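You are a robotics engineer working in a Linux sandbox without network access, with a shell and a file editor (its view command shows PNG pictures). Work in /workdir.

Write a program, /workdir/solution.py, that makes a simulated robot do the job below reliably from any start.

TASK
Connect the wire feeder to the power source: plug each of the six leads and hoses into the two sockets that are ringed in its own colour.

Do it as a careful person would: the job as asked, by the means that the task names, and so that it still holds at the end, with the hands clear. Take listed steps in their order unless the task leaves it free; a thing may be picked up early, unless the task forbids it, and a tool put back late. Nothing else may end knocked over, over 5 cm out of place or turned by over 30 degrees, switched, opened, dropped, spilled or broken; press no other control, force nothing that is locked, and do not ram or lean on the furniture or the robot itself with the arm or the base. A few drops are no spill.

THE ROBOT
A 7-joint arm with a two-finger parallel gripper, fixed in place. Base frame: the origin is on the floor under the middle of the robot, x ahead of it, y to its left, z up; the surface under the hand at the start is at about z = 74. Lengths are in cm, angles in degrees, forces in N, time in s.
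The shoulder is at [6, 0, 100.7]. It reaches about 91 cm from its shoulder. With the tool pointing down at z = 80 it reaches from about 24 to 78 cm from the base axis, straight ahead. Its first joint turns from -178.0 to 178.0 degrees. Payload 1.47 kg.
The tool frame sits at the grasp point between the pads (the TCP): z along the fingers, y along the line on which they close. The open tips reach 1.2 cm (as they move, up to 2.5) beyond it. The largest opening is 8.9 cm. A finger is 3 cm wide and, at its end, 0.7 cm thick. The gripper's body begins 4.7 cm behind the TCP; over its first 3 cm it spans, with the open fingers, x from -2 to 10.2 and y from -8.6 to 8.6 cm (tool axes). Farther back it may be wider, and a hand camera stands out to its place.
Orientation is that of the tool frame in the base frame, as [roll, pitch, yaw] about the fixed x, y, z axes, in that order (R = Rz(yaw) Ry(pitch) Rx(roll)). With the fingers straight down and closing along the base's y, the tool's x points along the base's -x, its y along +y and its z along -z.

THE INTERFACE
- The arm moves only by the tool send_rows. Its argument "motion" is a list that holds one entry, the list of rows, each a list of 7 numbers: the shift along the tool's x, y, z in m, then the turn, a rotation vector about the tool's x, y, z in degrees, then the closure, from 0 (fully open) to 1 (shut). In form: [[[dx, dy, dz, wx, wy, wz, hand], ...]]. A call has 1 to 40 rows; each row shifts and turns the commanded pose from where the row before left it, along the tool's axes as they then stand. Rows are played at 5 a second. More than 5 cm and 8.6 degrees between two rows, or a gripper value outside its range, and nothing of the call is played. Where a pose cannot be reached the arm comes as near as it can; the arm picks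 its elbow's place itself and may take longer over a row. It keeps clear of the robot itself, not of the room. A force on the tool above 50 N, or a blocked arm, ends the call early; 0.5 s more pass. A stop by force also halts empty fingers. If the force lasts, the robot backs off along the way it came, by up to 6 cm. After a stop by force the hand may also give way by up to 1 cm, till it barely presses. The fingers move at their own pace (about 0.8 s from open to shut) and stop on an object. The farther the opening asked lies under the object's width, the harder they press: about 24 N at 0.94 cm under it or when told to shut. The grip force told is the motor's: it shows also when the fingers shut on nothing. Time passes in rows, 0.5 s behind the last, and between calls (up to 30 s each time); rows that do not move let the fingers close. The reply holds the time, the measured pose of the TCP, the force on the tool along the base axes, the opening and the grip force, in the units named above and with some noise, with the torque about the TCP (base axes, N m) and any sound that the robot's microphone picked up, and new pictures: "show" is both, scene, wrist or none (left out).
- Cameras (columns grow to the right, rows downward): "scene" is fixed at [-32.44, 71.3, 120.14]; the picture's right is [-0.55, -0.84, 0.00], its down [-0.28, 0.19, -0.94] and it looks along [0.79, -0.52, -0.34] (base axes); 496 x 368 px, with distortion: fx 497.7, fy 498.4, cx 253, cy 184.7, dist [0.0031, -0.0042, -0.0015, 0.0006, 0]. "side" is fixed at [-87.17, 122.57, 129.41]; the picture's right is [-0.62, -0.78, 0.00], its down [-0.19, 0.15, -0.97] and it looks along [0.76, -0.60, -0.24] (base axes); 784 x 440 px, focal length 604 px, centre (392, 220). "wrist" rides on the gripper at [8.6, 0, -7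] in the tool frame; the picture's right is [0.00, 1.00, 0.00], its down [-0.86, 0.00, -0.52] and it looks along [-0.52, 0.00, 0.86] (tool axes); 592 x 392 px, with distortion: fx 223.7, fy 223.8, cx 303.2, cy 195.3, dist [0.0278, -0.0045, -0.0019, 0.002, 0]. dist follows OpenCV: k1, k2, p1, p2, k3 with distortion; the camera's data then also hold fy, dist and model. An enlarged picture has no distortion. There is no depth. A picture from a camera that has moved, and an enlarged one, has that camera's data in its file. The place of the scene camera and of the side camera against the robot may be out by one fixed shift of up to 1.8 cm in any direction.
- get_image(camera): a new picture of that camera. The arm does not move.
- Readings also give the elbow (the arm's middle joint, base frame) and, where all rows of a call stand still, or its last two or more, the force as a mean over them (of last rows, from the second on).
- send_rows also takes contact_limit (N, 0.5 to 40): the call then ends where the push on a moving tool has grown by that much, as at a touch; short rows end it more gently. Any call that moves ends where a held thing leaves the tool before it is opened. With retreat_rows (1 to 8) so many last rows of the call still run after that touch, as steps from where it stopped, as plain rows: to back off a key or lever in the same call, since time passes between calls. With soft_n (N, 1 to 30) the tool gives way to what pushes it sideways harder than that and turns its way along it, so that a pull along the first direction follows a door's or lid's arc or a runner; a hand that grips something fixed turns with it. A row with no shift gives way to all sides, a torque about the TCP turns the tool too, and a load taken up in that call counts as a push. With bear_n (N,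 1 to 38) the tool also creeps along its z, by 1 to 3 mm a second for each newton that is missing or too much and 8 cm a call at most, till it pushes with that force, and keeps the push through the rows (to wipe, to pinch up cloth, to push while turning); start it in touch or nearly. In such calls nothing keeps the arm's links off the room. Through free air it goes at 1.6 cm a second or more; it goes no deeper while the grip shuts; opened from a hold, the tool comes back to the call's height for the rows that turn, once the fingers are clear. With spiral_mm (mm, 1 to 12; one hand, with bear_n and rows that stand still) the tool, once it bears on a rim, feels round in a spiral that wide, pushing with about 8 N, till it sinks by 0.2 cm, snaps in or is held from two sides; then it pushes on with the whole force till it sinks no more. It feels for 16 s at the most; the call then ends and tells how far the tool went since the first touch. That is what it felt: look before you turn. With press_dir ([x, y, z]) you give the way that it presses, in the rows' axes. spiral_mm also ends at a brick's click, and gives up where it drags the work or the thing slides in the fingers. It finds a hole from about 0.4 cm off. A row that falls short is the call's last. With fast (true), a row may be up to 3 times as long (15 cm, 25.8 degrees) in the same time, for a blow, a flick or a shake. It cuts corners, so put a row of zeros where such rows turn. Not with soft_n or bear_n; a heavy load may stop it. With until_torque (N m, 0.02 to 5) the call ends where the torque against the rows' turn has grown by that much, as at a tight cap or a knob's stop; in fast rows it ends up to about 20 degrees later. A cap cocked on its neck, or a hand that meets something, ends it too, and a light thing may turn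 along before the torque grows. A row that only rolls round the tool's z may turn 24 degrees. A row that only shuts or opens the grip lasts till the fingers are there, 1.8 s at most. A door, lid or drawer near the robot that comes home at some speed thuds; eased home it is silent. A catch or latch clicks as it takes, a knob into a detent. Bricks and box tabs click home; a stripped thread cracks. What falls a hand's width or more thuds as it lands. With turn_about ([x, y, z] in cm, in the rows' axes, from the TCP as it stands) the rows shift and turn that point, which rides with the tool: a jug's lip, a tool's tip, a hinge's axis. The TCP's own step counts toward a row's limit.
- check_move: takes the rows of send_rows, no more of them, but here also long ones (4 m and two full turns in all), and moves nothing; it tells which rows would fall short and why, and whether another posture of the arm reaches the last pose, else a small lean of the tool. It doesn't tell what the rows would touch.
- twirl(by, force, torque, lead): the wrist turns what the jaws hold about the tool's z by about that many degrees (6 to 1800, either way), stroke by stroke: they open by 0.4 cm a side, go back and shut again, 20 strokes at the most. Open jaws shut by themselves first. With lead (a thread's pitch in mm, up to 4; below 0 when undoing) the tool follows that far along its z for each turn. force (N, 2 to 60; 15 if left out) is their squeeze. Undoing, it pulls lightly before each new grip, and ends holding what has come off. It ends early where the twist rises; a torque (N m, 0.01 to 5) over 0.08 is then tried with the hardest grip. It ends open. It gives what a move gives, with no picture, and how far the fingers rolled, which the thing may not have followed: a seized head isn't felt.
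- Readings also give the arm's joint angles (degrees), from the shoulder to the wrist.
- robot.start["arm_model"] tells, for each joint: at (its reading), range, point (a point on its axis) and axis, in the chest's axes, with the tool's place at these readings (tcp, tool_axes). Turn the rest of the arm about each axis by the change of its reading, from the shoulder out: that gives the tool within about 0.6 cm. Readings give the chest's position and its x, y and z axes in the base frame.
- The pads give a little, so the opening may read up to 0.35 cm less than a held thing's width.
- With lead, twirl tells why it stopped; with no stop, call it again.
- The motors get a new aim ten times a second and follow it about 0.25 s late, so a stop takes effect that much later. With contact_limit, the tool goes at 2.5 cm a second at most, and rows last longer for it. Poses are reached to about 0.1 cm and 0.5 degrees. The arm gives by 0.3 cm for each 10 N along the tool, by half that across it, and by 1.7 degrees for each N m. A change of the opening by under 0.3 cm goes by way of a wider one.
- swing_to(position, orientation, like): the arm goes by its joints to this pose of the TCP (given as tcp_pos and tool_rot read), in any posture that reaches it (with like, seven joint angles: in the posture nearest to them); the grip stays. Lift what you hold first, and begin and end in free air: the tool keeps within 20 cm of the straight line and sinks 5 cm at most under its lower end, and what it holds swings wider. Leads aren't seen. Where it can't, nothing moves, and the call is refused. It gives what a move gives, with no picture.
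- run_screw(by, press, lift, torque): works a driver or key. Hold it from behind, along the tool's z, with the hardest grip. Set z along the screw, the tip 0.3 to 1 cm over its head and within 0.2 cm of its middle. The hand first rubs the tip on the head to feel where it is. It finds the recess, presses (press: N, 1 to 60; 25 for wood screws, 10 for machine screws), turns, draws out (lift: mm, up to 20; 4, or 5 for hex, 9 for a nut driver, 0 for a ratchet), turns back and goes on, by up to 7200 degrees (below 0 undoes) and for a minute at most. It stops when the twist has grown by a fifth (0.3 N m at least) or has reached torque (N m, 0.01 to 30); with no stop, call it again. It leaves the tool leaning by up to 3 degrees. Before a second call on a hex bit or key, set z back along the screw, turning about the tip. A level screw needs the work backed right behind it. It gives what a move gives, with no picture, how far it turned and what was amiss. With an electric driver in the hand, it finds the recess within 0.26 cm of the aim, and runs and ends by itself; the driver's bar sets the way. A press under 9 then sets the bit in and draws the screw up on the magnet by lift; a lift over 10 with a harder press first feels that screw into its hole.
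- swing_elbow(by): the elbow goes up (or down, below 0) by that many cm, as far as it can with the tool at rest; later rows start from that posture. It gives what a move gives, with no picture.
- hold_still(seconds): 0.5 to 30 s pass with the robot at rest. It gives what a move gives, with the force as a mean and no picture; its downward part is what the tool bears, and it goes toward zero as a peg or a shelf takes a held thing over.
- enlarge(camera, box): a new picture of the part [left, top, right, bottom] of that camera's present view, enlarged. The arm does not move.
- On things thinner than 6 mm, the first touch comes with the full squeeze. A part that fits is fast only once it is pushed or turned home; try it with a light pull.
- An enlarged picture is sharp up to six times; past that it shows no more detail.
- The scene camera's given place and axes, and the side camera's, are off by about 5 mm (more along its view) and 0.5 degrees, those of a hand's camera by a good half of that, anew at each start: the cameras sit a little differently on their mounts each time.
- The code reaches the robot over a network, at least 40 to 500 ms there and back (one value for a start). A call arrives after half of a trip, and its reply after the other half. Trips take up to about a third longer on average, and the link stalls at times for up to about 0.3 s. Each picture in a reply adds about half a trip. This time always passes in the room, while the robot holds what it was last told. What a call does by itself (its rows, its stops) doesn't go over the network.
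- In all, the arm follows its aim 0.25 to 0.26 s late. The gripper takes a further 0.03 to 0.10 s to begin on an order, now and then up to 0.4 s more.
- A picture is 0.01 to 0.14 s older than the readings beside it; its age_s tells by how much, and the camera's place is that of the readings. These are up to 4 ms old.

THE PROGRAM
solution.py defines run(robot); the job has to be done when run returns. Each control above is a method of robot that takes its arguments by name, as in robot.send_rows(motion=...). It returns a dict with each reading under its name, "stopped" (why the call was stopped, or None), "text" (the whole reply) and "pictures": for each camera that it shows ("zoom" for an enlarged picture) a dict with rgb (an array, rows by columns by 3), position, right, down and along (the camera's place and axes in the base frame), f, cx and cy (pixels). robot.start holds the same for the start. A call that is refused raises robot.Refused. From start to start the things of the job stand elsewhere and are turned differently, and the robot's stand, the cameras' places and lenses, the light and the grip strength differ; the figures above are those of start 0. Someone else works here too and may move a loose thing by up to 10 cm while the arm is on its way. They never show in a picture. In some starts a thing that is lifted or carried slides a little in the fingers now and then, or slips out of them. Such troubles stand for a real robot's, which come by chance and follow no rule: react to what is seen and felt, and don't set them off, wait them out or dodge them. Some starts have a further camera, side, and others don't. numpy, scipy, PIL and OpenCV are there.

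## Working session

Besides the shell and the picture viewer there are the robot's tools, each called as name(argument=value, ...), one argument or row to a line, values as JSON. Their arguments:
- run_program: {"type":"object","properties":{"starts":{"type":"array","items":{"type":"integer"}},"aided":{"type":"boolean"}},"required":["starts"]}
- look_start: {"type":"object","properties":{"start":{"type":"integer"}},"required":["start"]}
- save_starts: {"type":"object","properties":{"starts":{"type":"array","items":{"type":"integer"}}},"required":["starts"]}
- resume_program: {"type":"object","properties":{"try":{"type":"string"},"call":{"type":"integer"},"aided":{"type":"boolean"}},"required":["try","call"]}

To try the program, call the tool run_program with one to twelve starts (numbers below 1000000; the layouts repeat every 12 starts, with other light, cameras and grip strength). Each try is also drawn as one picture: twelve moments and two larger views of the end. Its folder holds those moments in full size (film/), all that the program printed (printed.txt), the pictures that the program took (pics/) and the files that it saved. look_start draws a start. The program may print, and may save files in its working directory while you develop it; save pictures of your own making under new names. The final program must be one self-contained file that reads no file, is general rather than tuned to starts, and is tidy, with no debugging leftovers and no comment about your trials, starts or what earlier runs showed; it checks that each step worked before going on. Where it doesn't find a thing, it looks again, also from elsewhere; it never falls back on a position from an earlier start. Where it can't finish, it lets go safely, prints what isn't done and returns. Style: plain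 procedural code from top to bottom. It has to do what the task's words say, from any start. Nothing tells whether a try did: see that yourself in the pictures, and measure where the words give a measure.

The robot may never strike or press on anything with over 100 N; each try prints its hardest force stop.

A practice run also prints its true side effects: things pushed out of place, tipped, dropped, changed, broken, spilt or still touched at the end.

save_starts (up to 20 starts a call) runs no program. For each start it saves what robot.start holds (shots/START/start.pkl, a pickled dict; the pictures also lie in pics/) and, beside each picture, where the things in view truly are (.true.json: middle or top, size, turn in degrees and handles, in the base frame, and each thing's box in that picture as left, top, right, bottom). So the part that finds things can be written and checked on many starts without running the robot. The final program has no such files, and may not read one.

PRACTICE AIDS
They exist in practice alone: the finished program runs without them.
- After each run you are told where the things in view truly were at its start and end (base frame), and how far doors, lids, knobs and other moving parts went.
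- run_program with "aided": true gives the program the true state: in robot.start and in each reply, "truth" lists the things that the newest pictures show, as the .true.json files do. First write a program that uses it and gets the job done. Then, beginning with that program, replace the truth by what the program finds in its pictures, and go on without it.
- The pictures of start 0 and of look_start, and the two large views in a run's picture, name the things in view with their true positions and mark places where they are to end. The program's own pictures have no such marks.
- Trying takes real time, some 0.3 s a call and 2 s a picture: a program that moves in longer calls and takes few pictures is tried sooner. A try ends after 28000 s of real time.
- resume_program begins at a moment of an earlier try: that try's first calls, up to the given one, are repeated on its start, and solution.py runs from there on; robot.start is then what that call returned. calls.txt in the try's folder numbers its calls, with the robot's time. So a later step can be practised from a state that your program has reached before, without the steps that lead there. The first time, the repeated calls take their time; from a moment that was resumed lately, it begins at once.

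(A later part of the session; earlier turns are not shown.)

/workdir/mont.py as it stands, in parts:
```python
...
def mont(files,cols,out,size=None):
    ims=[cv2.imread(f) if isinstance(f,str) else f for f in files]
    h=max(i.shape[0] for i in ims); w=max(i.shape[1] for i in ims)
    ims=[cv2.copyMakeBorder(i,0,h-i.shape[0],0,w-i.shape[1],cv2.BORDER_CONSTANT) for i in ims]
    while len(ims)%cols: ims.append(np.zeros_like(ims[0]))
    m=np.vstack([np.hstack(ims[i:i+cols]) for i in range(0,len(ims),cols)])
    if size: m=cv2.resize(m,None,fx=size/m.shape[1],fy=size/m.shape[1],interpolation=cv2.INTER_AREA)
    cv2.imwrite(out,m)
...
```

View /workdir/v/m.png

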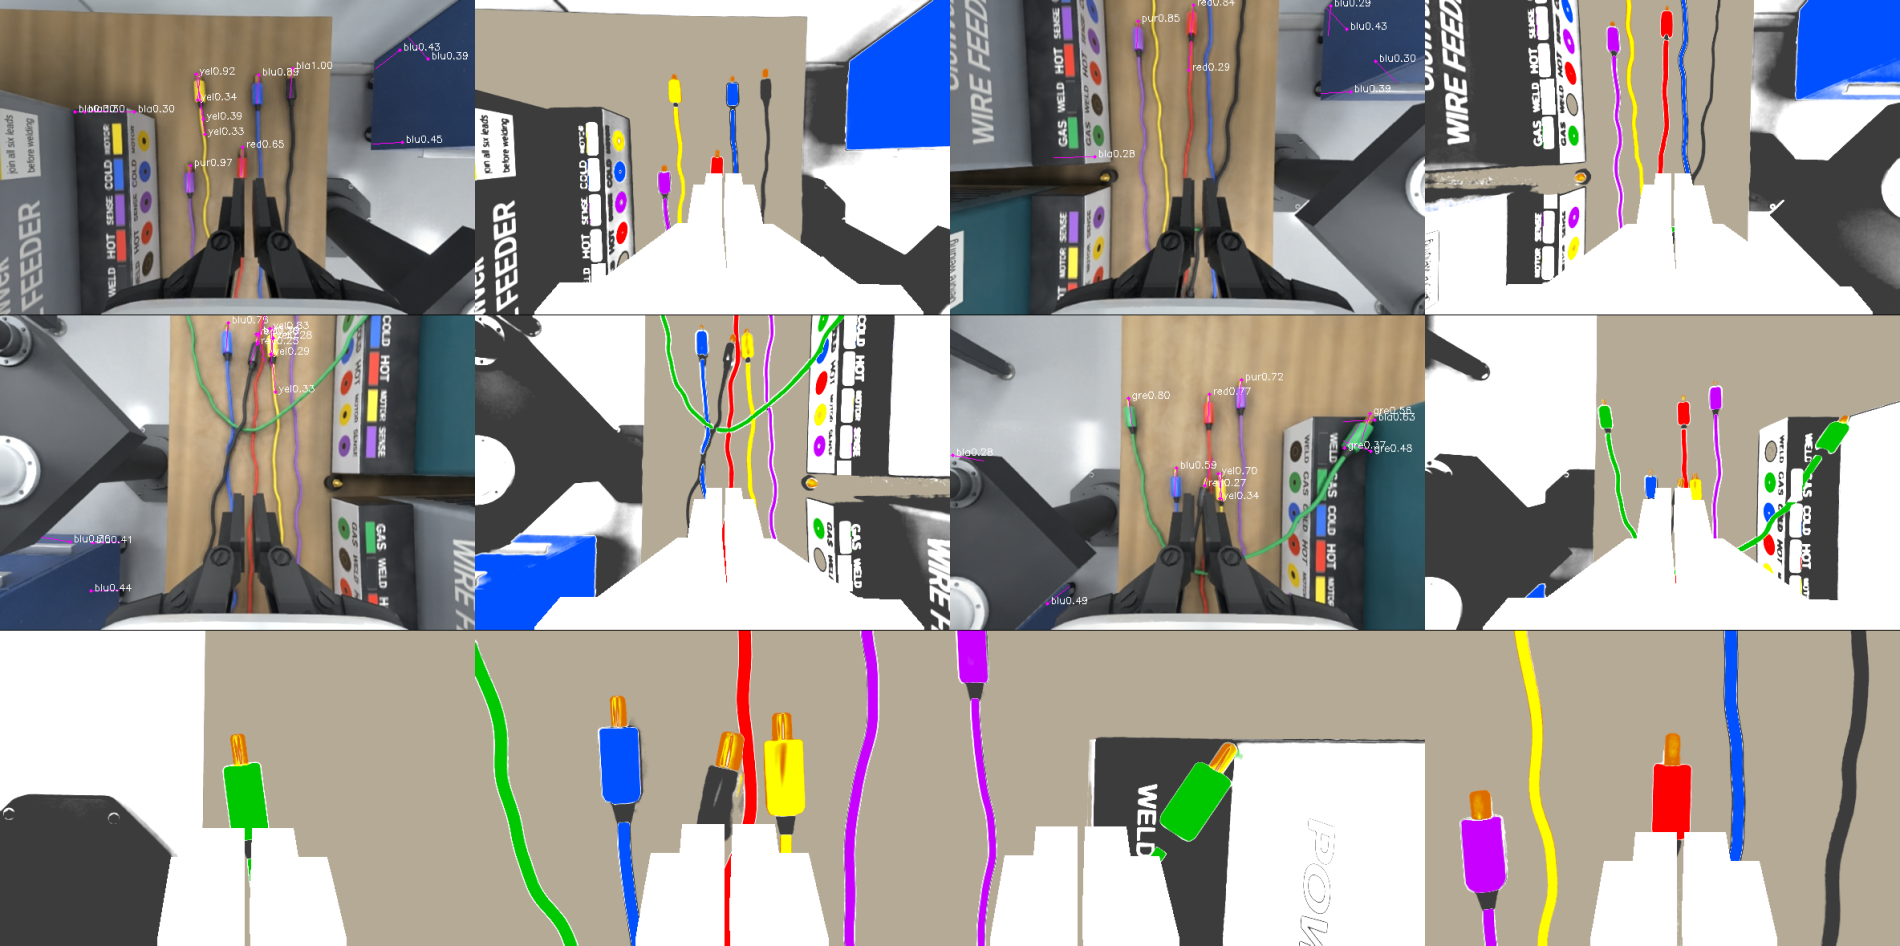

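```bash
cd /workdir && ls && wc -l src/*.py && cat src/a_head.py src/b_motion.py src/c_pictures.py
```

```text
collect_tail.py
dev.py
geo.py
lib0.py
mont.py
pics
runs
shots
solution.py
src
start0
t1.py
t2.py
t3.py
v
   38 src/a_head.py
  119 src/b_motion.py
   95 src/c_pictures.py
  143 src/d_units.py
  113 src/e_plugs.py
  508 total
"""Plug six leads into the colour-matched sockets of a power source and a wire feeder.

Lengths are in cm and angles in degrees, in the robot's base frame.  The hand works with its
camera on the side of the plug's pin and leans back over the lead, which keeps the wrist far from
its limits and the held plug in view.
"""
import itertools
from types import SimpleNamespace

import cv2
import numpy as np
from scipy import ndimage, optimize
from scipy.spatial.transform import Rotation

COLOURS = ("black", "green", "blue", "red", "yellow", "purple")
UP = np.array([0.0, 0.0, 1.0])

# The robot.
SHOULDER = np.array([6.0, 0.0, 100.7])
FULL_OPENING = 8.88
TIP_REACH = 2.45            # of the nearly shut fingers, beyond the TCP
FINGER_HALF_WIDTH = 1.5
FINGER_THICKNESS = 0.7

# The units: a row of sockets on the face of a ledge, in front of a taller case.
SOCKET_HEIGHT = 4.83
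SLOTS = 5.0 * (np.arange(6) - 2.5)
RING_RADIUS = 1.8
LEDGE_DEPTH, LEDGE_HALF_WIDTH, LEDGE_HEIGHT = 7.0, 16.7, 8.8
CASE_DEPTH, CASE_HALF_WIDTH, CASE_HEIGHT = 30.0, 17.3, 25.0

# The plugs: a brass pin, a coloured body and a black boot, in that order.
BODY_HALF_LENGTH, BODY_RADIUS, BOOT_LENGTH = 1.8, 0.9, 1.2
PIN_LENGTH = dict(black=1.8, green=1.6, blue=1.6, red=1.6, yellow=1.4, purple=1.4)
PIN_RADIUS = dict(black=0.6, green=0.4, blue=0.4, red=0.4, yellow=0.45, purple=0.5)
LEAD_RADIUS = dict(black=0.45, green=0.35, blue=0.35, red=0.35, yellow=0.27, purple=0.25)

S = SimpleNamespace()       # what the program knows so far


# ---------------------------------------------------------------- geometry

def level(heading):
    """The level unit vector with this heading."""
    return np.array([np.cos(np.radians(heading)), np.sin(np.radians(heading)), 0.0])


def heading_of(vector):
    return float(np.degrees(np.arctan2(vector[1], vector[0])))


def wrap(angle):
    return (angle + 180.0) % 360.0 - 180.0


def unit_vector(vector):
    return vector / np.linalg.norm(vector, axis=-1, keepdims=True)


def azimuth(point):
    return heading_of(np.asarray(point) - SHOULDER)


def ramp(value, zero, one):
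    return np.clip((value - zero) / (one - zero), 0.0, 1.0)


def hand_axes(heading, tilt, roll=0.0):
    """Tool axes with the camera toward heading, the hand leaning back by tilt and to the right by roll."""
    turn = Rotation.from_euler("ZXY", [heading, roll, -tilt], degrees=True)
    return turn.as_matrix() @ np.diag([1.0, -1.0, -1.0])


def hand_angles(axes):
    heading, roll, tilt = Rotation.from_matrix(axes @ np.diag([1.0, -1.0, -1.0])).as_euler("ZXY", degrees=True)
    return np.array([heading, -tilt, roll])


def hand_parts(opening):
    """Points on the hand and wrist in the tool frame, one array for each convex part."""
    inner, knuckle = opening / 2.0, 5.6 + 0.34 * opening
    parts = (  # two cross-sections of each: z, then the ranges of x and y
        ((TIP_REACH, -1.55, 1.55, inner, inner + 0.7), (1.3, -1.55, 1.55, inner, inner + 0.7)),
        ((1.3, -1.55, 1.55, inner, inner + 1.4), (-1.7, -1.55, 1.55, inner, inner + 1.4)),
        ((-1.5, -1.55, 1.55, inner, inner + 1.9), (-4.9, -1.2, 1.2, 0.0, knuckle)),
        ((-4.9, -1.2, 1.2, 0.0, knuckle), (-7.5, -1.2, 1.2, 0.0, 5.2)),
        ((-4.4, -2.5, 2.5, 0.0, 5.2), (-15.0, -3.8, 3.8, 0.0, 5.0)),
        ((-8.4, -5.8, -3.0, 0.0, 2.6), (-12.6, -5.8, -3.0, 0.0, 2.6)),
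        ((-6.7, 8.2, 9.6, 0.0, 1.5), (-8.9, 7.4, 11.2, 0.0, 1.5)),
        ((-8.9, 7.4, 11.2, 0.0, 1.5), (-13.0, 3.5, 6.0, 0.0, 1.0)),
        ((-15.0, -4.0, 4.0, 0.0, 5.3), (-31.0, -5.0, 5.0, 0.0, 5.3)))
    clouds = []
    for (near, far), side in itertools.product(parts, (1.0, -1.0)):
        sections = np.linspace(near, far, int(abs(far[0] - near[0]) / 1.2) + 2)
        clouds.append(np.array([(x, side * y, z) for z, x0, x1, y0, y1 in sections for x in (x0, x1) for y in (y0, y1)]))
    return clouds


# ---------------------------------------------------------------- moving

def measured_pose():
    return np.array(S.reply["tcp_pos"], float), Rotation.from_euler("xyz", S.reply["tool_rot"], degrees=True).as_matrix()


def rows_through(stops, step=4.0, start=None):
    """Rows from the commanded pose through (position, angles) stops, never turning past the wrist's back."""
    position, axes = start or (S.position, S.axes)
    rows = []
    for goal, angles in stops:
        first, here, angles = position, hand_angles(axes), np.array(angles, float)
        here[0] = azimuth(first) + wrap(here[0] - azimuth(first))
        angles[0] = azimuth(goal) + wrap(angles[0] - azimuth(goal))
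        count = int(max(1, np.ceil(np.linalg.norm(goal - first) / step), np.ceil(np.abs(angles - here).sum() / 8.0)))
        for share in np.arange(1, count + 1) / count:
            next_position, next_axes = first + share * (goal - first), hand_axes(*(here + share * (angles - here)))
            turn = Rotation.from_matrix(axes.T @ next_axes).as_rotvec(degrees=True)
            rows.append([*map(float, axes.T @ (next_position - position) / 100.0), *map(float, turn), S.closure])
            position, axes = next_position, next_axes
    return rows


def send(rows, **options):
    """Play rows and keep track of the commanded pose; tells whether all of them were played."""
    for first in range(0, len(rows), 40):
        S.reply = S.robot.send_rows(motion=[rows[first:first + 40]], **options)
        for row in rows[first:first + 40]:
            S.position = S.position + S.axes @ np.array(row[:3]) * 100.0
            S.axes = S.axes @ Rotation.from_rotvec(row[3:6], degrees=True).as_matrix()
        if S.reply["stopped"] or np.linalg.norm(measured_pose()[0] - S.position) > 2.5:
            S.position, S.axes = measured_pose()
            return False
    return True


def move(*stops, step=4.0, **options):
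    return send(rows_through(stops, step), **options)


def set_opening(width):
    S.closure = float(np.clip(1.0 - width / FULL_OPENING, 0.0, 1.0))
    return send([[0.0] * 6 + [S.closure]])


def swing(position, angles):
    """Go by the joints to a pose in free air, with the elbow up."""
    side = azimuth(position)
    like = [side, 0.0, 0.0, 115.0, 0.0, 40.0, float(np.clip(wrap(side - angles[0]), -170.0, 170.0))]
    orientation = Rotation.from_matrix(hand_axes(*angles)).as_euler("xyz", degrees=True)
    try:
        S.reply = S.robot.swing_to(position=list(map(float, position)), orientation=list(map(float, orientation)), like=like)
    except S.robot.Refused:
        return False
    S.position, S.axes = measured_pose()
    if S.reply["stopped"] or np.linalg.norm(S.position - position) > 0.5:
        return False
    S.position, S.axes = np.array(position, float), hand_axes(*angles)
    return True


# ---------------------------------------------------------------- pictures

def as_view(picture, hand):
    """A wrist picture with its lens, the hand's pose and a map of how well each pixel fits each colour."""
    lens = np.array([[picture["f"], 0.0, picture["cx"]], [0.0, picture.get("fy", picture["f"]), picture["cy"]], [0.0, 0.0, 1.0]])
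    view = SimpleNamespace(rgb=np.asarray(picture["rgb"]), lens=lens, dist=np.array(picture.get("dist", [0.0] * 5), float),
                           hand=hand, opening=S.reply["width"], given_place=np.array(picture["position"], float),
                           given_axes=np.array([picture["right"], picture["down"], picture["along"]], float))
    view.maps = colour_maps(view.rgb)
    return remount(view, S.mount)


def remount(view, mount):
    """Correct the camera's given pose by a shift and a turn along its own axes."""
    view.place = view.given_place + mount[:3] @ view.given_axes
    view.axes = Rotation.from_rotvec(mount[3:], degrees=True).as_matrix() @ view.given_axes
    return view


def look(at=None):
    """A picture from the wrist; with points to look at, an enlarged one that holds them."""
    if at is None:
        send([[0.0] * 6 + [S.closure]], show="wrist")
        return as_view(S.reply["pictures"]["wrist"], measured_pose())
    send([[0.0] * 6 + [S.closure]])
    height, width = S.wrist.rgb.shape[:2]
    position, axes = measured_pose()
    pixels = project(S.wrist, (at - position) @ axes @ S.wrist.hand[1].T + S.wrist.hand[0])
    low, high = pixels.min(axis=0), pixels.max(axis=0)
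    size = np.array([width, height]) * np.clip(np.max((high - low) / [width, height]), 1.0 / 6.0, 1.0)
    corner = np.clip((low + high - size) / 2.0, 0.0, np.array([width, height]) - size)
    reply = S.robot.enlarge(camera="wrist", box=[int(v) for v in (*corner, *(corner + size))])
    return as_view(reply["pictures"]["zoom"], (position, axes))


def colour_maps(rgb):
    """For each colour of lead, and for brass, wood and the light panel, how well each pixel fits it, from 0 to 1."""
    image = cv2.GaussianBlur(rgb.astype(np.float32) / 255.0, (0, 0), 0.6)
    hue, saturation, value = cv2.split(cv2.cvtColor(image, cv2.COLOR_RGB2HSV))
    brownish = (np.abs(hue - 32.0) < 10.0) & (np.abs(saturation - 0.4) < 0.2) & (value > 0.3)
    wood_hue, wood_saturation = (np.median(hue[brownish]), np.median(saturation[brownish])) if brownish.mean() > 0.05 else (33.0, 0.42)

    def near_hue(middle, spread, softness=3.0):
        return ramp(np.abs(wrap(hue - middle)), spread + softness, spread - softness)

    maps = {}
    for colour, middle, spread, least in (("red", 0.0, 19.0, 0.42), ("yellow", wood_hue + 27.0, 18.0, 0.45),
                                          ("green", 125.0, 40.0, 0.27), ("blue", 223.0, 24.0, 0.33), ("purple", 283.0, 33.0, 0.25)):
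        maps[colour] = near_hue(middle, spread) * ramp(saturation, least - 0.08, least + 0.08) * ramp(value, 0.15, 0.3)
    maps["black"] = ramp(value, 0.62, 0.48) * ramp(saturation - 0.012 / (value + 0.01), 0.5 * wood_saturation + 0.05, 0.5 * wood_saturation - 0.05)
    maps["brass"] = np.maximum(near_hue(42.0, 18.0) * ramp(saturation, wood_saturation + 0.1, wood_saturation + 0.22) * ramp(value, 0.2, 0.35),
                               near_hue(55.0, 12.0) * ramp(value, 0.85, 0.95) * ramp(saturation, 0.1, 0.2))
    maps["wood"] = near_hue(wood_hue, 9.0) * ramp(np.abs(saturation - wood_saturation), 0.22, 0.14)
    maps["panel"] = ramp(saturation, 0.33, 0.23) * ramp(value, 0.3, 0.42)
    return {name: fit.astype(np.float32) for name, fit in maps.items()}


def project(view, points):
    """Pixels of points (any leading shape); far outside the picture for points that the lens cannot see."""
    local = (points - view.place) @ view.axes.T
    depth = np.maximum(local[..., 2], 1e-3)
    x, y = np.clip(local[..., 0] / depth, -2.0, 2.0), np.clip(local[..., 1] / depth, -2.0, 2.0)
    k1, k2, p1, p2, k3 = view.dist
    r2 = x * x + y * y
    radial = 1.0 + r2 * (k1 + r2 * (k2 + r2 * k3))
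    x, y = x * radial + 2 * p1 * x * y + p2 * (r2 + 2 * x * x), y * radial + p1 * (r2 + 2 * y * y) + 2 * p2 * x * y
    return np.stack([view.lens[0, 0] * x + view.lens[0, 2], view.lens[1, 1] * y + view.lens[1, 2]], axis=-1)


def rays(view, pixels):
    flat = cv2.undistortPoints(np.array(pixels, float).reshape(-1, 1, 2), view.lens, view.dist).reshape(-1, 2)
    return unit_vector(np.c_[flat, np.ones(len(flat))] @ view.axes)


def at_height(view, pixels, height):
    """Where the rays through these pixels meet a level plane."""
    directions = rays(view, pixels)
    return view.place + directions * ((height - view.place[2]) / np.minimum(directions[:, 2:], -1e-3))


def sample(image, pixels, outside=0.0):
    return ndimage.map_coordinates(image, [pixels[..., 1].ravel(), pixels[..., 0].ravel()], order=1,
                                   cval=outside).reshape(pixels.shape[:-1])


def covered_by(view, clouds, margin):
    """The pixels that these convex clouds of points cover."""
    mask = np.zeros(view.rgb.shape[:2], np.uint8)
    for cloud in clouds:
        cloud = cloud[(cloud - view.place) @ view.axes[2] > 1.0]
        if len(cloud) > 3:
            cv2.fillConvexPoly(mask, cv2.convexHull(np.round(project(view, cloud)).astype(np.int32)), 1)
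    return ndimage.maximum_filter(mask, 2 * int(margin) + 1) > 0
```

```bash
cd /workdir && cat src/d_units.py src/e_plugs.py
```

```text
# ---------------------------------------------------------------- the units

def on_unit(unit, depth, left, height):
    """Points given by their depth behind the panel and their place left of and above the socket row's middle."""
    depth, left, height = (np.asarray(v, float)[..., None] for v in (depth, left, height))
    return unit.middle + depth * level(unit.heading) + left * level(unit.heading + 90.0) + height * UP


def in_unit(unit, points):
    """Depth behind the panel, place to the left and height over the table of these points."""
    offset = points - unit.middle
    return offset @ level(unit.heading), offset @ level(unit.heading + 90.0), offset[..., 2] + SOCKET_HEIGHT


def room_from_units(points):
    """The distance of each point from the nearer unit."""
    distances = []
    for unit in S.units:
        depth, left, height = in_unit(unit, points)
        for front, back, half_width, top in ((0.0, LEDGE_DEPTH, LEDGE_HALF_WIDTH, LEDGE_HEIGHT),
                                             (LEDGE_DEPTH, LEDGE_DEPTH + CASE_DEPTH, CASE_HALF_WIDTH, CASE_HEIGHT)):
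            gaps = np.stack([np.maximum(front - depth, depth - back), np.abs(left) - half_width, height - top])
            distances.append(np.linalg.norm(np.maximum(gaps, 0.0), axis=0) + np.minimum(gaps.max(axis=0), 0.0))
    return np.min(distances, axis=0)


def floor_under(points):
    """The height of the bench or ledge under each point."""
    floor = np.full(points.shape[:-1], S.table)
    for unit in S.units:
        depth, left, _ = in_unit(unit, points)
        floor[(depth > 0.0) & (np.abs(left) < LEDGE_HALF_WIDTH + 0.5)] = S.table + LEDGE_HEIGHT
    return floor


def ring_colours(view, unit):
    """How well each of the unit's six rings fits each colour in this view."""
    around = np.radians(np.arange(0, 360, 45))
    pixels = project(view, on_unit(unit, 0.0, SLOTS[:, None] + 1.2 * np.cos(around), 1.2 * np.sin(around)))
    fits = np.stack([sample(view.maps[colour], pixels).mean(axis=1) for colour in COLOURS], axis=1)
    fits[:, 0] *= 1.0 - fits[:, 1:].max(axis=1)
    return fits


def find_rows(view):
    """Rows of six rings of different colours on a light panel, with a score up to 1 for each."""
    blobs = []
    for colour in COLOURS[1:]:
        _, _, stats, middles = cv2.connectedComponentsWithStats((view.maps[colour] > 0.5).astype(np.uint8))
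        for area, pixel in zip(stats[1:, cv2.CC_STAT_AREA], middles[1:]):
            point = at_height(view, pixel, S.table + SOCKET_HEIGHT)[0]
            size = area * (np.linalg.norm(point - view.place) / view.lens[0, 0]) ** 2
            if 1.0 < size < 40.0 and np.linalg.norm(point - SHOULDER) < 110.0:
                blobs.append(point)
    rows = []
    for first, second in itertools.combinations(blobs, 2):
        span = np.linalg.norm(second - first)
        steps = int(round(span / 5.0))
        if not 2 <= steps <= 5 or abs(span - 5.0 * steps) > 0.4 * steps:
            continue
        heading = heading_of(second - first) - 90.0
        if (first - view.place) @ level(heading) < 0.0:
            heading += 180.0
        for slot in range(6 - steps):
            middle = (first + second) / 2.0 - (SLOTS[slot] + 2.5 * steps) * level(heading + 90.0)
            row = SimpleNamespace(middle=middle, heading=wrap(heading))
            bare = on_unit(row, 0.0, SLOTS[:, None] + [-2.5, 2.5, 0.0], [0.0, 0.0, -2.8])
            panel = sample(view.maps["panel"], project(view, bare)).mean(axis=1)
            if panel.mean() > 0.5:
                fits = ring_colours(view, row) * panel[:, None]
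                row.score = fits[optimize.linear_sum_assignment(-fits)].mean()
                rows.append(row)
    return rows


def best_rows(rows):
    """The two best rows that stand apart, the left one first."""
    chosen = []
    for row in sorted(rows, key=lambda row: -row.score):
        if row.score > 0.55 and len(chosen) < 2 and all(np.linalg.norm(row.middle - other.middle) > 31.0 for other in chosen):
            chosen.append(row)
    return sorted(chosen, key=lambda row: -azimuth(row.middle))


def ring_middle(view, unit, slot):
    """The pixel of one ring's middle, from a circle fitted to its outline on the panel; None if it is not plainly seen."""
    middle = on_unit(unit, 0.0, SLOTS[slot], 0.0)
    if unit_vector(middle - view.place) @ level(unit.heading) < 0.35:
        return None
    image = view.rgb.astype(np.float32)
    around = np.radians(np.arange(0, 360, 7.5))
    outward = np.c_[np.cos(around), np.sin(around)]
    offset = np.zeros(2)
    for reach in (0.75, 0.5, 0.3):
        radii = RING_RADIUS + np.linspace(-reach, reach, 31)
        flat = offset + outward[:, None] * radii[:, None]
        pixels = project(view, on_unit(unit, 0.0, SLOTS[slot] + flat[..., 0], flat[..., 1]))
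        profiles = np.stack([sample(image[..., channel], pixels, np.nan) for channel in range(3)], axis=-1)
        if np.isnan(profiles).any():
            return None
        ring, panel = np.median(profiles[:, :3], axis=(0, 1)), np.median(profiles[:, -3:], axis=(0, 1))
        contrast = np.linalg.norm(ring - panel)
        if contrast < 35.0:
            return None
        inside = (profiles - panel) @ (ring - panel) / contrast ** 2
        plain = (np.abs(inside[:, 0] - 1.0) < 0.45) & (np.abs(inside[:, -1]) < 0.45)
        if plain.sum() < 20:
            return None
        inside = (inside - inside[:, -1:]) / np.maximum(inside[:, :1] - inside[:, -1:], 0.1)
        edge = (radii[0] + 2.0 * reach * np.clip(inside, 0.0, 1.0).mean(axis=1))[plain]
        fit = optimize.least_squares(lambda p: edge - outward[plain] @ p[:2] - p[2], [0.0, 0.0, RING_RADIUS],
                                     loss="cauchy", f_scale=0.03)
        offset = offset + fit.x[:2]
    if np.sum(np.abs(fit.fun) < 0.05) < 34 or abs(fit.x[2] - RING_RADIUS) > 0.15:
        return None
    return project(view, on_unit(unit, 0.0, SLOTS[slot] + offset[0], offset[1]))


def measure_units(views):
    """Fit both units and the camera's mounting to the rings in these views; tells whether the fit is sound."""
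    for _ in range(3):
        seen = [(view, index, slot, ring_middle(view, unit, slot))
                for view in views for index, unit in enumerate(S.units) for slot in range(6)]
        seen = [entry for entry in seen if entry[3] is not None]
        if not seen:
            return False

        def misfit(values):
            S.mount = values[:6].copy()
            for unit, (x, y, heading) in zip(S.units, values[7:].reshape(2, 3)):
                unit.middle, unit.heading = np.array([x, y, values[6]]), heading
            for view in views:
                remount(view, S.mount)
            errors = [project(view, on_unit(S.units[index], 0.0, SLOTS[slot], 0.0)) - pixel for view, index, slot, pixel in seen]
            return np.r_[np.ravel(errors), 0.3 * S.mount]

        guess = np.r_[S.mount, S.units[0].middle[2], np.ravel([[*unit.middle[:2], unit.heading] for unit in S.units])]
        errors = misfit(optimize.least_squares(misfit, guess, loss="soft_l1", f_scale=0.3).x)[:-6]
    S.debug = seen, errors
    counts = [[sum(entry[0] is view and entry[1] == index for entry in seen) for view in views] for index in range(2)]
    return all(sum(count >= 3 for count in row) >= 2 for row in counts) and np.median(np.abs(errors)) < 0.4


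# ---------------------------------------------------------------- finding plugs

def seated_plug(unit, colour):
    """A plug as it sits in this unit's socket of its colour."""
    middle = on_unit(unit, -BODY_HALF_LENGTH - 0.1, SLOTS[unit.colours.index(colour)], 0.0)
    return SimpleNamespace(colour=colour, middle=middle, axis=level(unit.heading))


def loose_things(view):
    """Keep in the view's maps only what may be a loose lead: not the hand, the labels or the seated plugs."""
    position, axes = view.hand
    hidden = covered_by(view, [position + part @ axes.T for part in hand_parts(view.opening)[:10]], view.lens[0, 0] / 60.0)
    corners = np.array(list(itertools.product((-1.0, 1.0), repeat=3))).T
    for unit in S.units:
        for colour, left in zip(unit.colours, SLOTS):
            label = on_unit(unit, 1.25 + 0.8 * corners[0], left + 2.3 * corners[1], LEDGE_HEIGHT - SOCKET_HEIGHT)
            for name in (colour, "brass"):
                view.maps[name][covered_by(view, [label], 1)] = 0.0
            if colour in unit.filled:
                hidden |= covered_by(view, [on_unit(unit, 2.5 * corners[0] - 2.5, left + corners[1], corners[2])], 1)
    for fit in view.maps.values():
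        fit[hidden] = 0.0
    view.maps["seen"] = (~hidden).astype(np.float32)
    return view


def plan_of(view, around, half_size, height, scale):
    """The view's maps redrawn from above, for things at this height over the bench or a ledge."""
    steps = np.arange(-half_size * scale, half_size * scale + 1) / scale
    points = np.stack(np.broadcast_arrays(around[0] + steps[None, :], around[1] + steps[:, None], 0.0), axis=-1)
    points[..., 2] = floor_under(points) + height
    pixels = project(view, points).astype(np.float32)
    usable = (room_from_units(points) > 0.0) & (np.linalg.norm((points - view.place)[..., :2], axis=-1) < 1.3 * (view.place[2] - points[..., 2]))
    blur = max(0.1, 0.4 * view.lens[0, 0] / (view.place[2] - S.table) / scale)
    return points, {name: cv2.remap(cv2.GaussianBlur(fit, (0, 0), blur), pixels[..., 0], pixels[..., 1], cv2.INTER_LINEAR) * usable
                    for name, fit in view.maps.items()}


def find_plugs(view, colours, around, half_size):
    """Plugs of these colours that lie within half_size of a point, by matching their shape from above."""
    scale = 4
    points, maps = plan_of(view, around, half_size, BODY_RADIUS, scale)
    x, y = np.meshgrid(*[np.arange(-4 * scale, 4 * scale + 1) / scale] * 2)
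    headings = np.arange(0.0, 360.0, 12.0)
    scores = {colour: [] for colour in colours}
    for heading in headings:
        along, across = x * level(heading)[0] + y * level(heading)[1], np.abs(y * level(heading)[0] - x * level(heading)[1])

        def mean_in(name, rear, front, inner, outer):
            zone = ((along >= rear) & (along <= front) & (across >= inner) & (across <= outer)).astype(np.float32)
            return cv2.filter2D(maps[name], -1, zone / zone.sum(), borderType=cv2.BORDER_CONSTANT)

        pin = np.minimum(1.3 * (mean_in("brass", 2.0, 3.1, 0.0, 0.35) - 0.7 * mean_in("brass", 2.2, 3.4, 0.9, 1.4)), 1.0)
        boot = np.minimum(1.3 * mean_in("black", -2.8, -2.0, 0.0, 0.35), 1.0)
        for colour in colours:
            body = mean_in(colour, -1.6, 1.6, 0.0, 0.75) - 0.5 * mean_in(colour, -1.8, 2.6, 1.2, 1.8)
            scores[colour].append(ramp(body, 0.3, 0.95) * (0.4 + 0.35 * pin + 0.25 * boot if colour != "black" else 0.15 + 0.7 * pin + 0.15 * boot))
    plugs = []
    for colour in colours:
        best, turn = np.max(scores[colour], axis=0), np.argmax(scores[colour], axis=0)
        for _ in range(4):
            cell = np.unravel_index(np.argmax(best), best.shape)
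            if best[cell] > 0.25:
                plugs.append(SimpleNamespace(colour=colour, middle=points[cell].copy(), axis=level(headings[turn[cell]]), score=float(best[cell])))
            best[np.linalg.norm((points - points[cell])[..., :2], axis=-1) < 1.7] = 0.0
    return plugs


def outline_fit(view, fit, middle, axis, half_length, radius, ends, widths):
    """How sharply a map falls off across the outline of a cylinder; ends tells which of its ends count."""
    pixels = []
    for grow in np.r_[-widths, widths]:
        sight = middle - view.place
        side = unit_vector(np.cross(axis, sight))
        away = np.cross(side, axis)
        spread = (radius + grow) / np.sqrt(1.0 - (radius / (sight @ away)) ** 2)
        along = np.linspace(-0.85, 0.85, 9)[:, None] * half_length * axis
        points = [middle + along + spread * side, middle + along - spread * side]
        around = np.radians(np.linspace(-60.0, 60.0, 8))[:, None]
        for end in ends:
            face = middle + end * (half_length + grow) * axis
            outward = -np.sign(end * (face - view.place) @ axis) * away
            points.append(face + 0.9 * radius * (np.sin(around) * side + np.cos(around) * outward))
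        pixels.append(np.vstack(points))
    values = sample(fit, project(view, np.array(pixels)))
    return values[:len(widths)].mean() - values[len(widths):].mean()


def plug_fit(views, plug, widths):
    """How well the outlines of a plug's body and pin agree with the views, up to 1."""
    half_pin = PIN_LENGTH[plug.colour] / 2.0
    pin = plug.middle + (BODY_HALF_LENGTH + half_pin) * plug.axis
    return np.mean([0.7 * outline_fit(view, view.maps[plug.colour], plug.middle, plug.axis, BODY_HALF_LENGTH, BODY_RADIUS, (-1, 1), widths)
                    + 0.3 * outline_fit(view, view.maps["brass"], pin, plug.axis, half_pin, PIN_RADIUS[plug.colour], (1,), widths)
                    for view in views])


def refine_plug(views, plug):
    """The plug's place, heading and pitch that agree best with views from two sides."""
    def changed(values):
        heading, pitch = heading_of(plug.axis) + 20.0 * values[3], np.radians(20.0 * values[4])
        return SimpleNamespace(colour=plug.colour, middle=plug.middle + values[:3], axis=level(heading) * np.cos(pitch) + UP * np.sin(pitch))

    values = np.zeros(5)
    for widths, size in ((np.array([0.12, 0.35]), 0.4), (np.array([0.04, 0.1, 0.18]), 0.12)):
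        result = optimize.minimize(lambda v: 0.01 * (v[2] ** 2 + v[4] ** 2) - plug_fit(views, changed(v), widths), values, method="Nelder-Mead",
                                   options=dict(initial_simplex=values + np.vstack([np.zeros(5), size * np.eye(5)]), xatol=0.01, fatol=0.002))
        values = result.x
    found = changed(values)
    found.score = -float(result.fun)
    return found
```

```bash
cd /workdir && cat dev.py collect_tail.py t3.py mont.py; ls runs shots
```

```text
import glob,json,pickle,sys,time,numpy as np,cv2
import geo
from mont import mont
def source(parts=None):
    return ''.join(open(f).read() for f in sorted(glob.glob('/workdir/src/*.py')) if parts is None or f.split('/')[-1][0] in parts)
G={}
exec(compile(source(),'src','exec'),G); globals().update({k:v for k,v in G.items() if not k.startswith('__')})
S.mount=np.zeros(6); S.table=74.0
def start_view(i):
    s=pickle.load(open(f'/workdir/shots/{i}/start.pkl','rb')); S.reply=s
    return as_view(s['pictures']['wrist'],measured_pose())
def load_log(path):
    L=pickle.load(open(path,'rb'))
    for e in L:
        v=SimpleNamespace(**e['view']); v.maps=colour_maps(v.rgb); e['view']=remount(v,S.mount)
    return L
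def setup_from(L,idx):
    rows=sum([find_rows(L[i]['view']) for i in idx],[])
    S.units=best_rows(rows); V=[L[i]['view'] for i in idx]; ok=measure_units(V)
    for u in S.units:
        fits=np.sum([ring_colours(v,u) for v in V],axis=0); u.colours=[COLOURS[j] for j in optimize.linear_sum_assignment(-fits)[1]]; u.filled=set()
    S.table=S.units[0].middle[2]-SOCKET_HEIGHT
    for e in L: remount(e['view'],S.mount)
    return ok
def show_maps(v):
    col=dict(black=(60,60,60),green=(0,200,0),blue=(255,80,0),red=(0,0,255),yellow=(0,255,255),purple=(255,0,200),brass=(0,110,220),wood=(150,170,180))
    out=np.full(v.rgb.shape,255.)
    for k in ('wood','brass')+COLOURS: a=v.maps[k][...,None]; out=out*(1-a)+a*np.array(col[k])
    return out.astype(np.uint8)
def draw_plug(im,v,p,k=1,col=(255,0,255)):
    a,b=project(v,np.array([p.middle-1.8*p.axis,p.middle+(1.8+PIN_LENGTH[p.colour])*p.axis]))
    f=lambda q: tuple(np.int32(np.round((q+.5)*k-.5)).tolist())
    cv2.line(im,f(a),f(b),col,1); cv2.circle(im,f(b),2,col,-1); cv2.putText(im,'%s%.2f'%(p.colour[:3],getattr(p,'score',0)),f(b+[4,0]),0,0.4,(255,255,255),1)

import pickle,time
LOG=[]
OUT=open('out.txt','w')
def print(*a): OUT.write(' '.join(map(str,a))+'\n'); OUT.flush()
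def snap(tag,at=None):
    v=look(at)
    if at is None: S.wrist=v
    LOG.append(dict(tag=tag,view={k:x for k,x in vars(v).items() if k!='maps'},truth=S.reply.get('truth')))
    print(tag,S.reply['tcp_pos'],S.reply['joint angles'],S.reply['elbow'],round(S.reply['clock'],1))
    return v
def sw(p,a):
    ok=swing(np.array(p,float),a)
    if not ok: print('SWING FAILED',np.round(p,1),a,S.reply['stopped'])
    return ok
def run(robot):
    t0=time.time()
    S.robot,S.reply,S.mount,S.table=robot,robot.start,np.zeros(6),74.0
    S.position,S.axes=measured_pose(); S.closure=0.0
    set_opening(0.6)
    a=azimuth(S.position); rows=[]
    for k in range(4):
        sw(SHOULDER*[1,1,0]+40*level(a)+108*UP,(a,42,0))
        rows+=find_rows(snap('over'))
        units=best_rows(rows); print([(np.round(x.middle[:2],1).tolist(),round(x.heading,1),round(float(x.score),2)) for x in units])
        if len(units)==2 and min(u.score for u in units)>0.9: break
        a=np.mean([azimuth(u.middle) for u in units])+(0,20,-20,0)[k]
    for i,u in enumerate(units):
        for p,an in ((on_unit(u,-12,-3,6),(u.heading+90,25,-40)),(on_unit(u,-11,0,10),(u.heading,42,0)),(on_unit(u,-12,3,6),(u.heading-90,25,40))):
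            sw(p,an); snap('unit%d'%i)
    bench=SimpleNamespace(middle=(units[0].middle+units[1].middle)/2,heading=heading_of(units[0].middle-units[1].middle)-90)
    T={}
    for s,h in ((-25,-90),(1,-90),(-1,90),(25,90)):
        sw(on_unit(bench,-16,s,18.5),(bench.heading+h,31,0)); snap('survey')
        for t in S.reply['truth']:
            if 'plug' in t['name']: T[(t['name'],tuple(t['centre']))]=t
    for t in sorted(T.values(),key=lambda t:-azimuth(t['centre'])):
        c=np.array(t['centre']); side=1 if (c-bench.middle)@level(bench.heading+90)>0 else -1
        h=bench.heading+90*side
        p=c-2*level(h)+13*UP-(6 if c[2]>80 else 0)*level(bench.heading)
        if sw(p-6*level(bench.heading)+2*UP,(h,25,0)):
            snap('near '+t['name'])
            move((p,(h,25,0)))
            snap('close '+t['name'],c+8*np.array([level(h),-level(h),level(h+90),level(h-90)]))
    pickle.dump(LOG,open('log.pkl','wb')); print('real',time.time()-t0)
from dev import *
L=load_log('runs/009_start25/log.pkl')
for e in L: e['view'].opening=0.6
setup_from(L,(4,9,10,11,12,13)); print([u.colours for u in S.units])
ims=[]
for e in L[10:14]:
    v=loose_things(e['view']); t=time.time(); P=find_plugs(v,COLOURS,v.place,36); print(round(time.time()-t,2),[(p.colour,round(p.score,2)) for p in P])
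    im=v.rgb[:,:,::-1].copy(); [draw_plug(im,v,p) for p in P]; ims+=[im,show_maps(v)]
for a,b in zip(L[14::2],L[15::2]):
    c=a['tag'].split()[1]; V=[loose_things(a['view']),loose_things(b['view'])]
    T=min([t for t in b['truth'] if t['name']==c+' plug'],key=lambda t:np.linalg.norm(np.array(t['centre'])-V[1].place))
    t=time.time(); P=max(find_plugs(V[1],[c],np.array(T['centre']),10),key=lambda p:p.score,default=None)
    if P is None: print(c,'none'); continue
    Q=refine_plug(V,P); e=Q.middle+Q.axis*(PIN_LENGTH[c]-1.2)/2-T['centre']
    print(c,round(P.score,2),round(Q.score,2),'err along,side,z',np.round([e@Q.axis,e@np.cross(UP,Q.axis),e[2]],2),'yaw',round((heading_of(Q.axis)-T['yaw'])%180-90,1),'pitch',round(np.degrees(np.arcsin(Q.axis[2])),1),T['tilt'],round(time.time()-t,2))
ims+=[show_maps(L[i]['view']) for i in (15,21,23,27)]
mont(ims,4,'v/m.png',1900)
import sys,cv2,numpy as np
def mont(files,cols,out,size=None):
    ims=[cv2.imread(f) if isinstance(f,str) else f for f in files]
    h=max(i.shape[0] for i in ims); w=max(i.shape[1] for i in ims)
    ims=[cv2.copyMakeBorder(i,0,h-i.shape[0],0,w-i.shape[1],cv2.BORDER_CONSTANT) for i in ims]
    while len(ims)%cols: ims.append(np.zeros_like(ims[0]))
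    m=np.vstack([np.hstack(ims[i:i+cols]) for i in range(0,len(ims),cols)])
    if size: m=cv2.resize(m,None,fx=size/m.shape[1],fy=size/m.shape[1],interpolation=cv2.INTER_AREA)
    cv2.imwrite(out,m)
if __name__=='__main__':
    mont(sys.argv[2:],int(sys.argv[1]),'v/m.png')
runs:
002_start9
003_start0
004_start0
005_start0
006_start0
008_start24
008_start25
009_start24
009_start25

shots:
0
1
10
11
12
13
14
15
16
17
18
19
2
20
21
22
23
25
27
3
30
33
37
39
4
42
45
5
6
7
8
9
```

```bash
cd /workdir && ls shots/0 shots/0/pics && python3 -c "
from mont import mont
mont(['shots/%d/pics/000_scene.png'%i for i in range(12)],4,'v/m.png',1984)
mont(['shots/%d/pics/000_wrist.png'%i for i in range(12)],4,'v/m2.png',2000)
"; cat geo.py; nproc; free -g
```

```text
shots/0:
pics
start.pkl

shots/0/pics:
000_scene.json
000_scene.png
000_scene.true.json
000_side.json
000_side.png
000_side.true.json
000_wrist.json
000_wrist.png
000_wrist.true.json
import numpy as np, cv2, json
def load(stem):
    c=json.load(open(stem+'.json'))
    c={k:(np.array(v,float) if isinstance(v,list) else v) for k,v in c.items()}
    c['rgb']=cv2.imread(stem+'.png')[:,:,::-1].copy()
    return c
def KD(c):
    return np.array([[c['f'],0,c['cx']],[0,c.get('fy',c['f']),c['cy']],[0,0,1.]]), np.array(c.get('dist',[0,0,0,0,0]),float)
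def Rc(c): return np.array([c['right'],c['down'],c['along']])
def ray(c,uv):
    K,D=KD(c); n=cv2.undistortPoints(np.array(uv,float).reshape(-1,1,2),K,D).reshape(-1,2)
    d=np.c_[n,np.ones(len(n))]@Rc(c); return d/np.linalg.norm(d,axis=1,keepdims=True)
def proj(c,P):
    K,D=KD(c); X=(np.array(P,float).reshape(-1,3)-c['position'])@Rc(c).T
    return cv2.projectPoints(X,np.zeros(3),np.zeros(3),K,D)[0].reshape(-1,2)
def tri(obs):
    A=np.zeros((3,3));b=np.zeros(3)
    for c,uv in obs:
        d=ray(c,uv)[0];M=np.eye(3)-np.outer(d,d);A+=M;b+=M@c['position']
    P=np.linalg.solve(A,b); return P,[np.round(proj(c,P)[0]-uv,1).tolist() for c,uv in obs]
def onz(c,uv,z):
    d=ray(c,uv); return c['position']+d*((z-c['position'][2])/d[:,2:3])
def onplane(c,uv,p,n):
    d=ray(c,uv); return c['position']+d*(((np.array(p)-c['position'])@n)/(d@n))[:,None]
def ortho(c,o,u,v,n,m,s,grid=None):
    g=np.array(o)+(np.arange(m)[:,None,None]*np.array(v)+np.arange(n)[None,:,None]*np.array(u))*s
    uv=proj(c,g).reshape(m,n,2).astype(np.float32)
    a=cv2.remap(c['rgb'],uv[...,0],uv[...,1],cv2.INTER_CUBIC)[:,:,::-1].copy()
    if grid:
        k=int(round(grid/s)); a[::k]=a[::k]//2+np.uint8([0,127,127]); a[:,::k]=a[:,::k]//2+np.uint8([0,127,127])
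    return a
2
               total        used        free      shared  buff/cache   available
Mem:               3           0           3           0           0           3
Swap:              0           0           0
```

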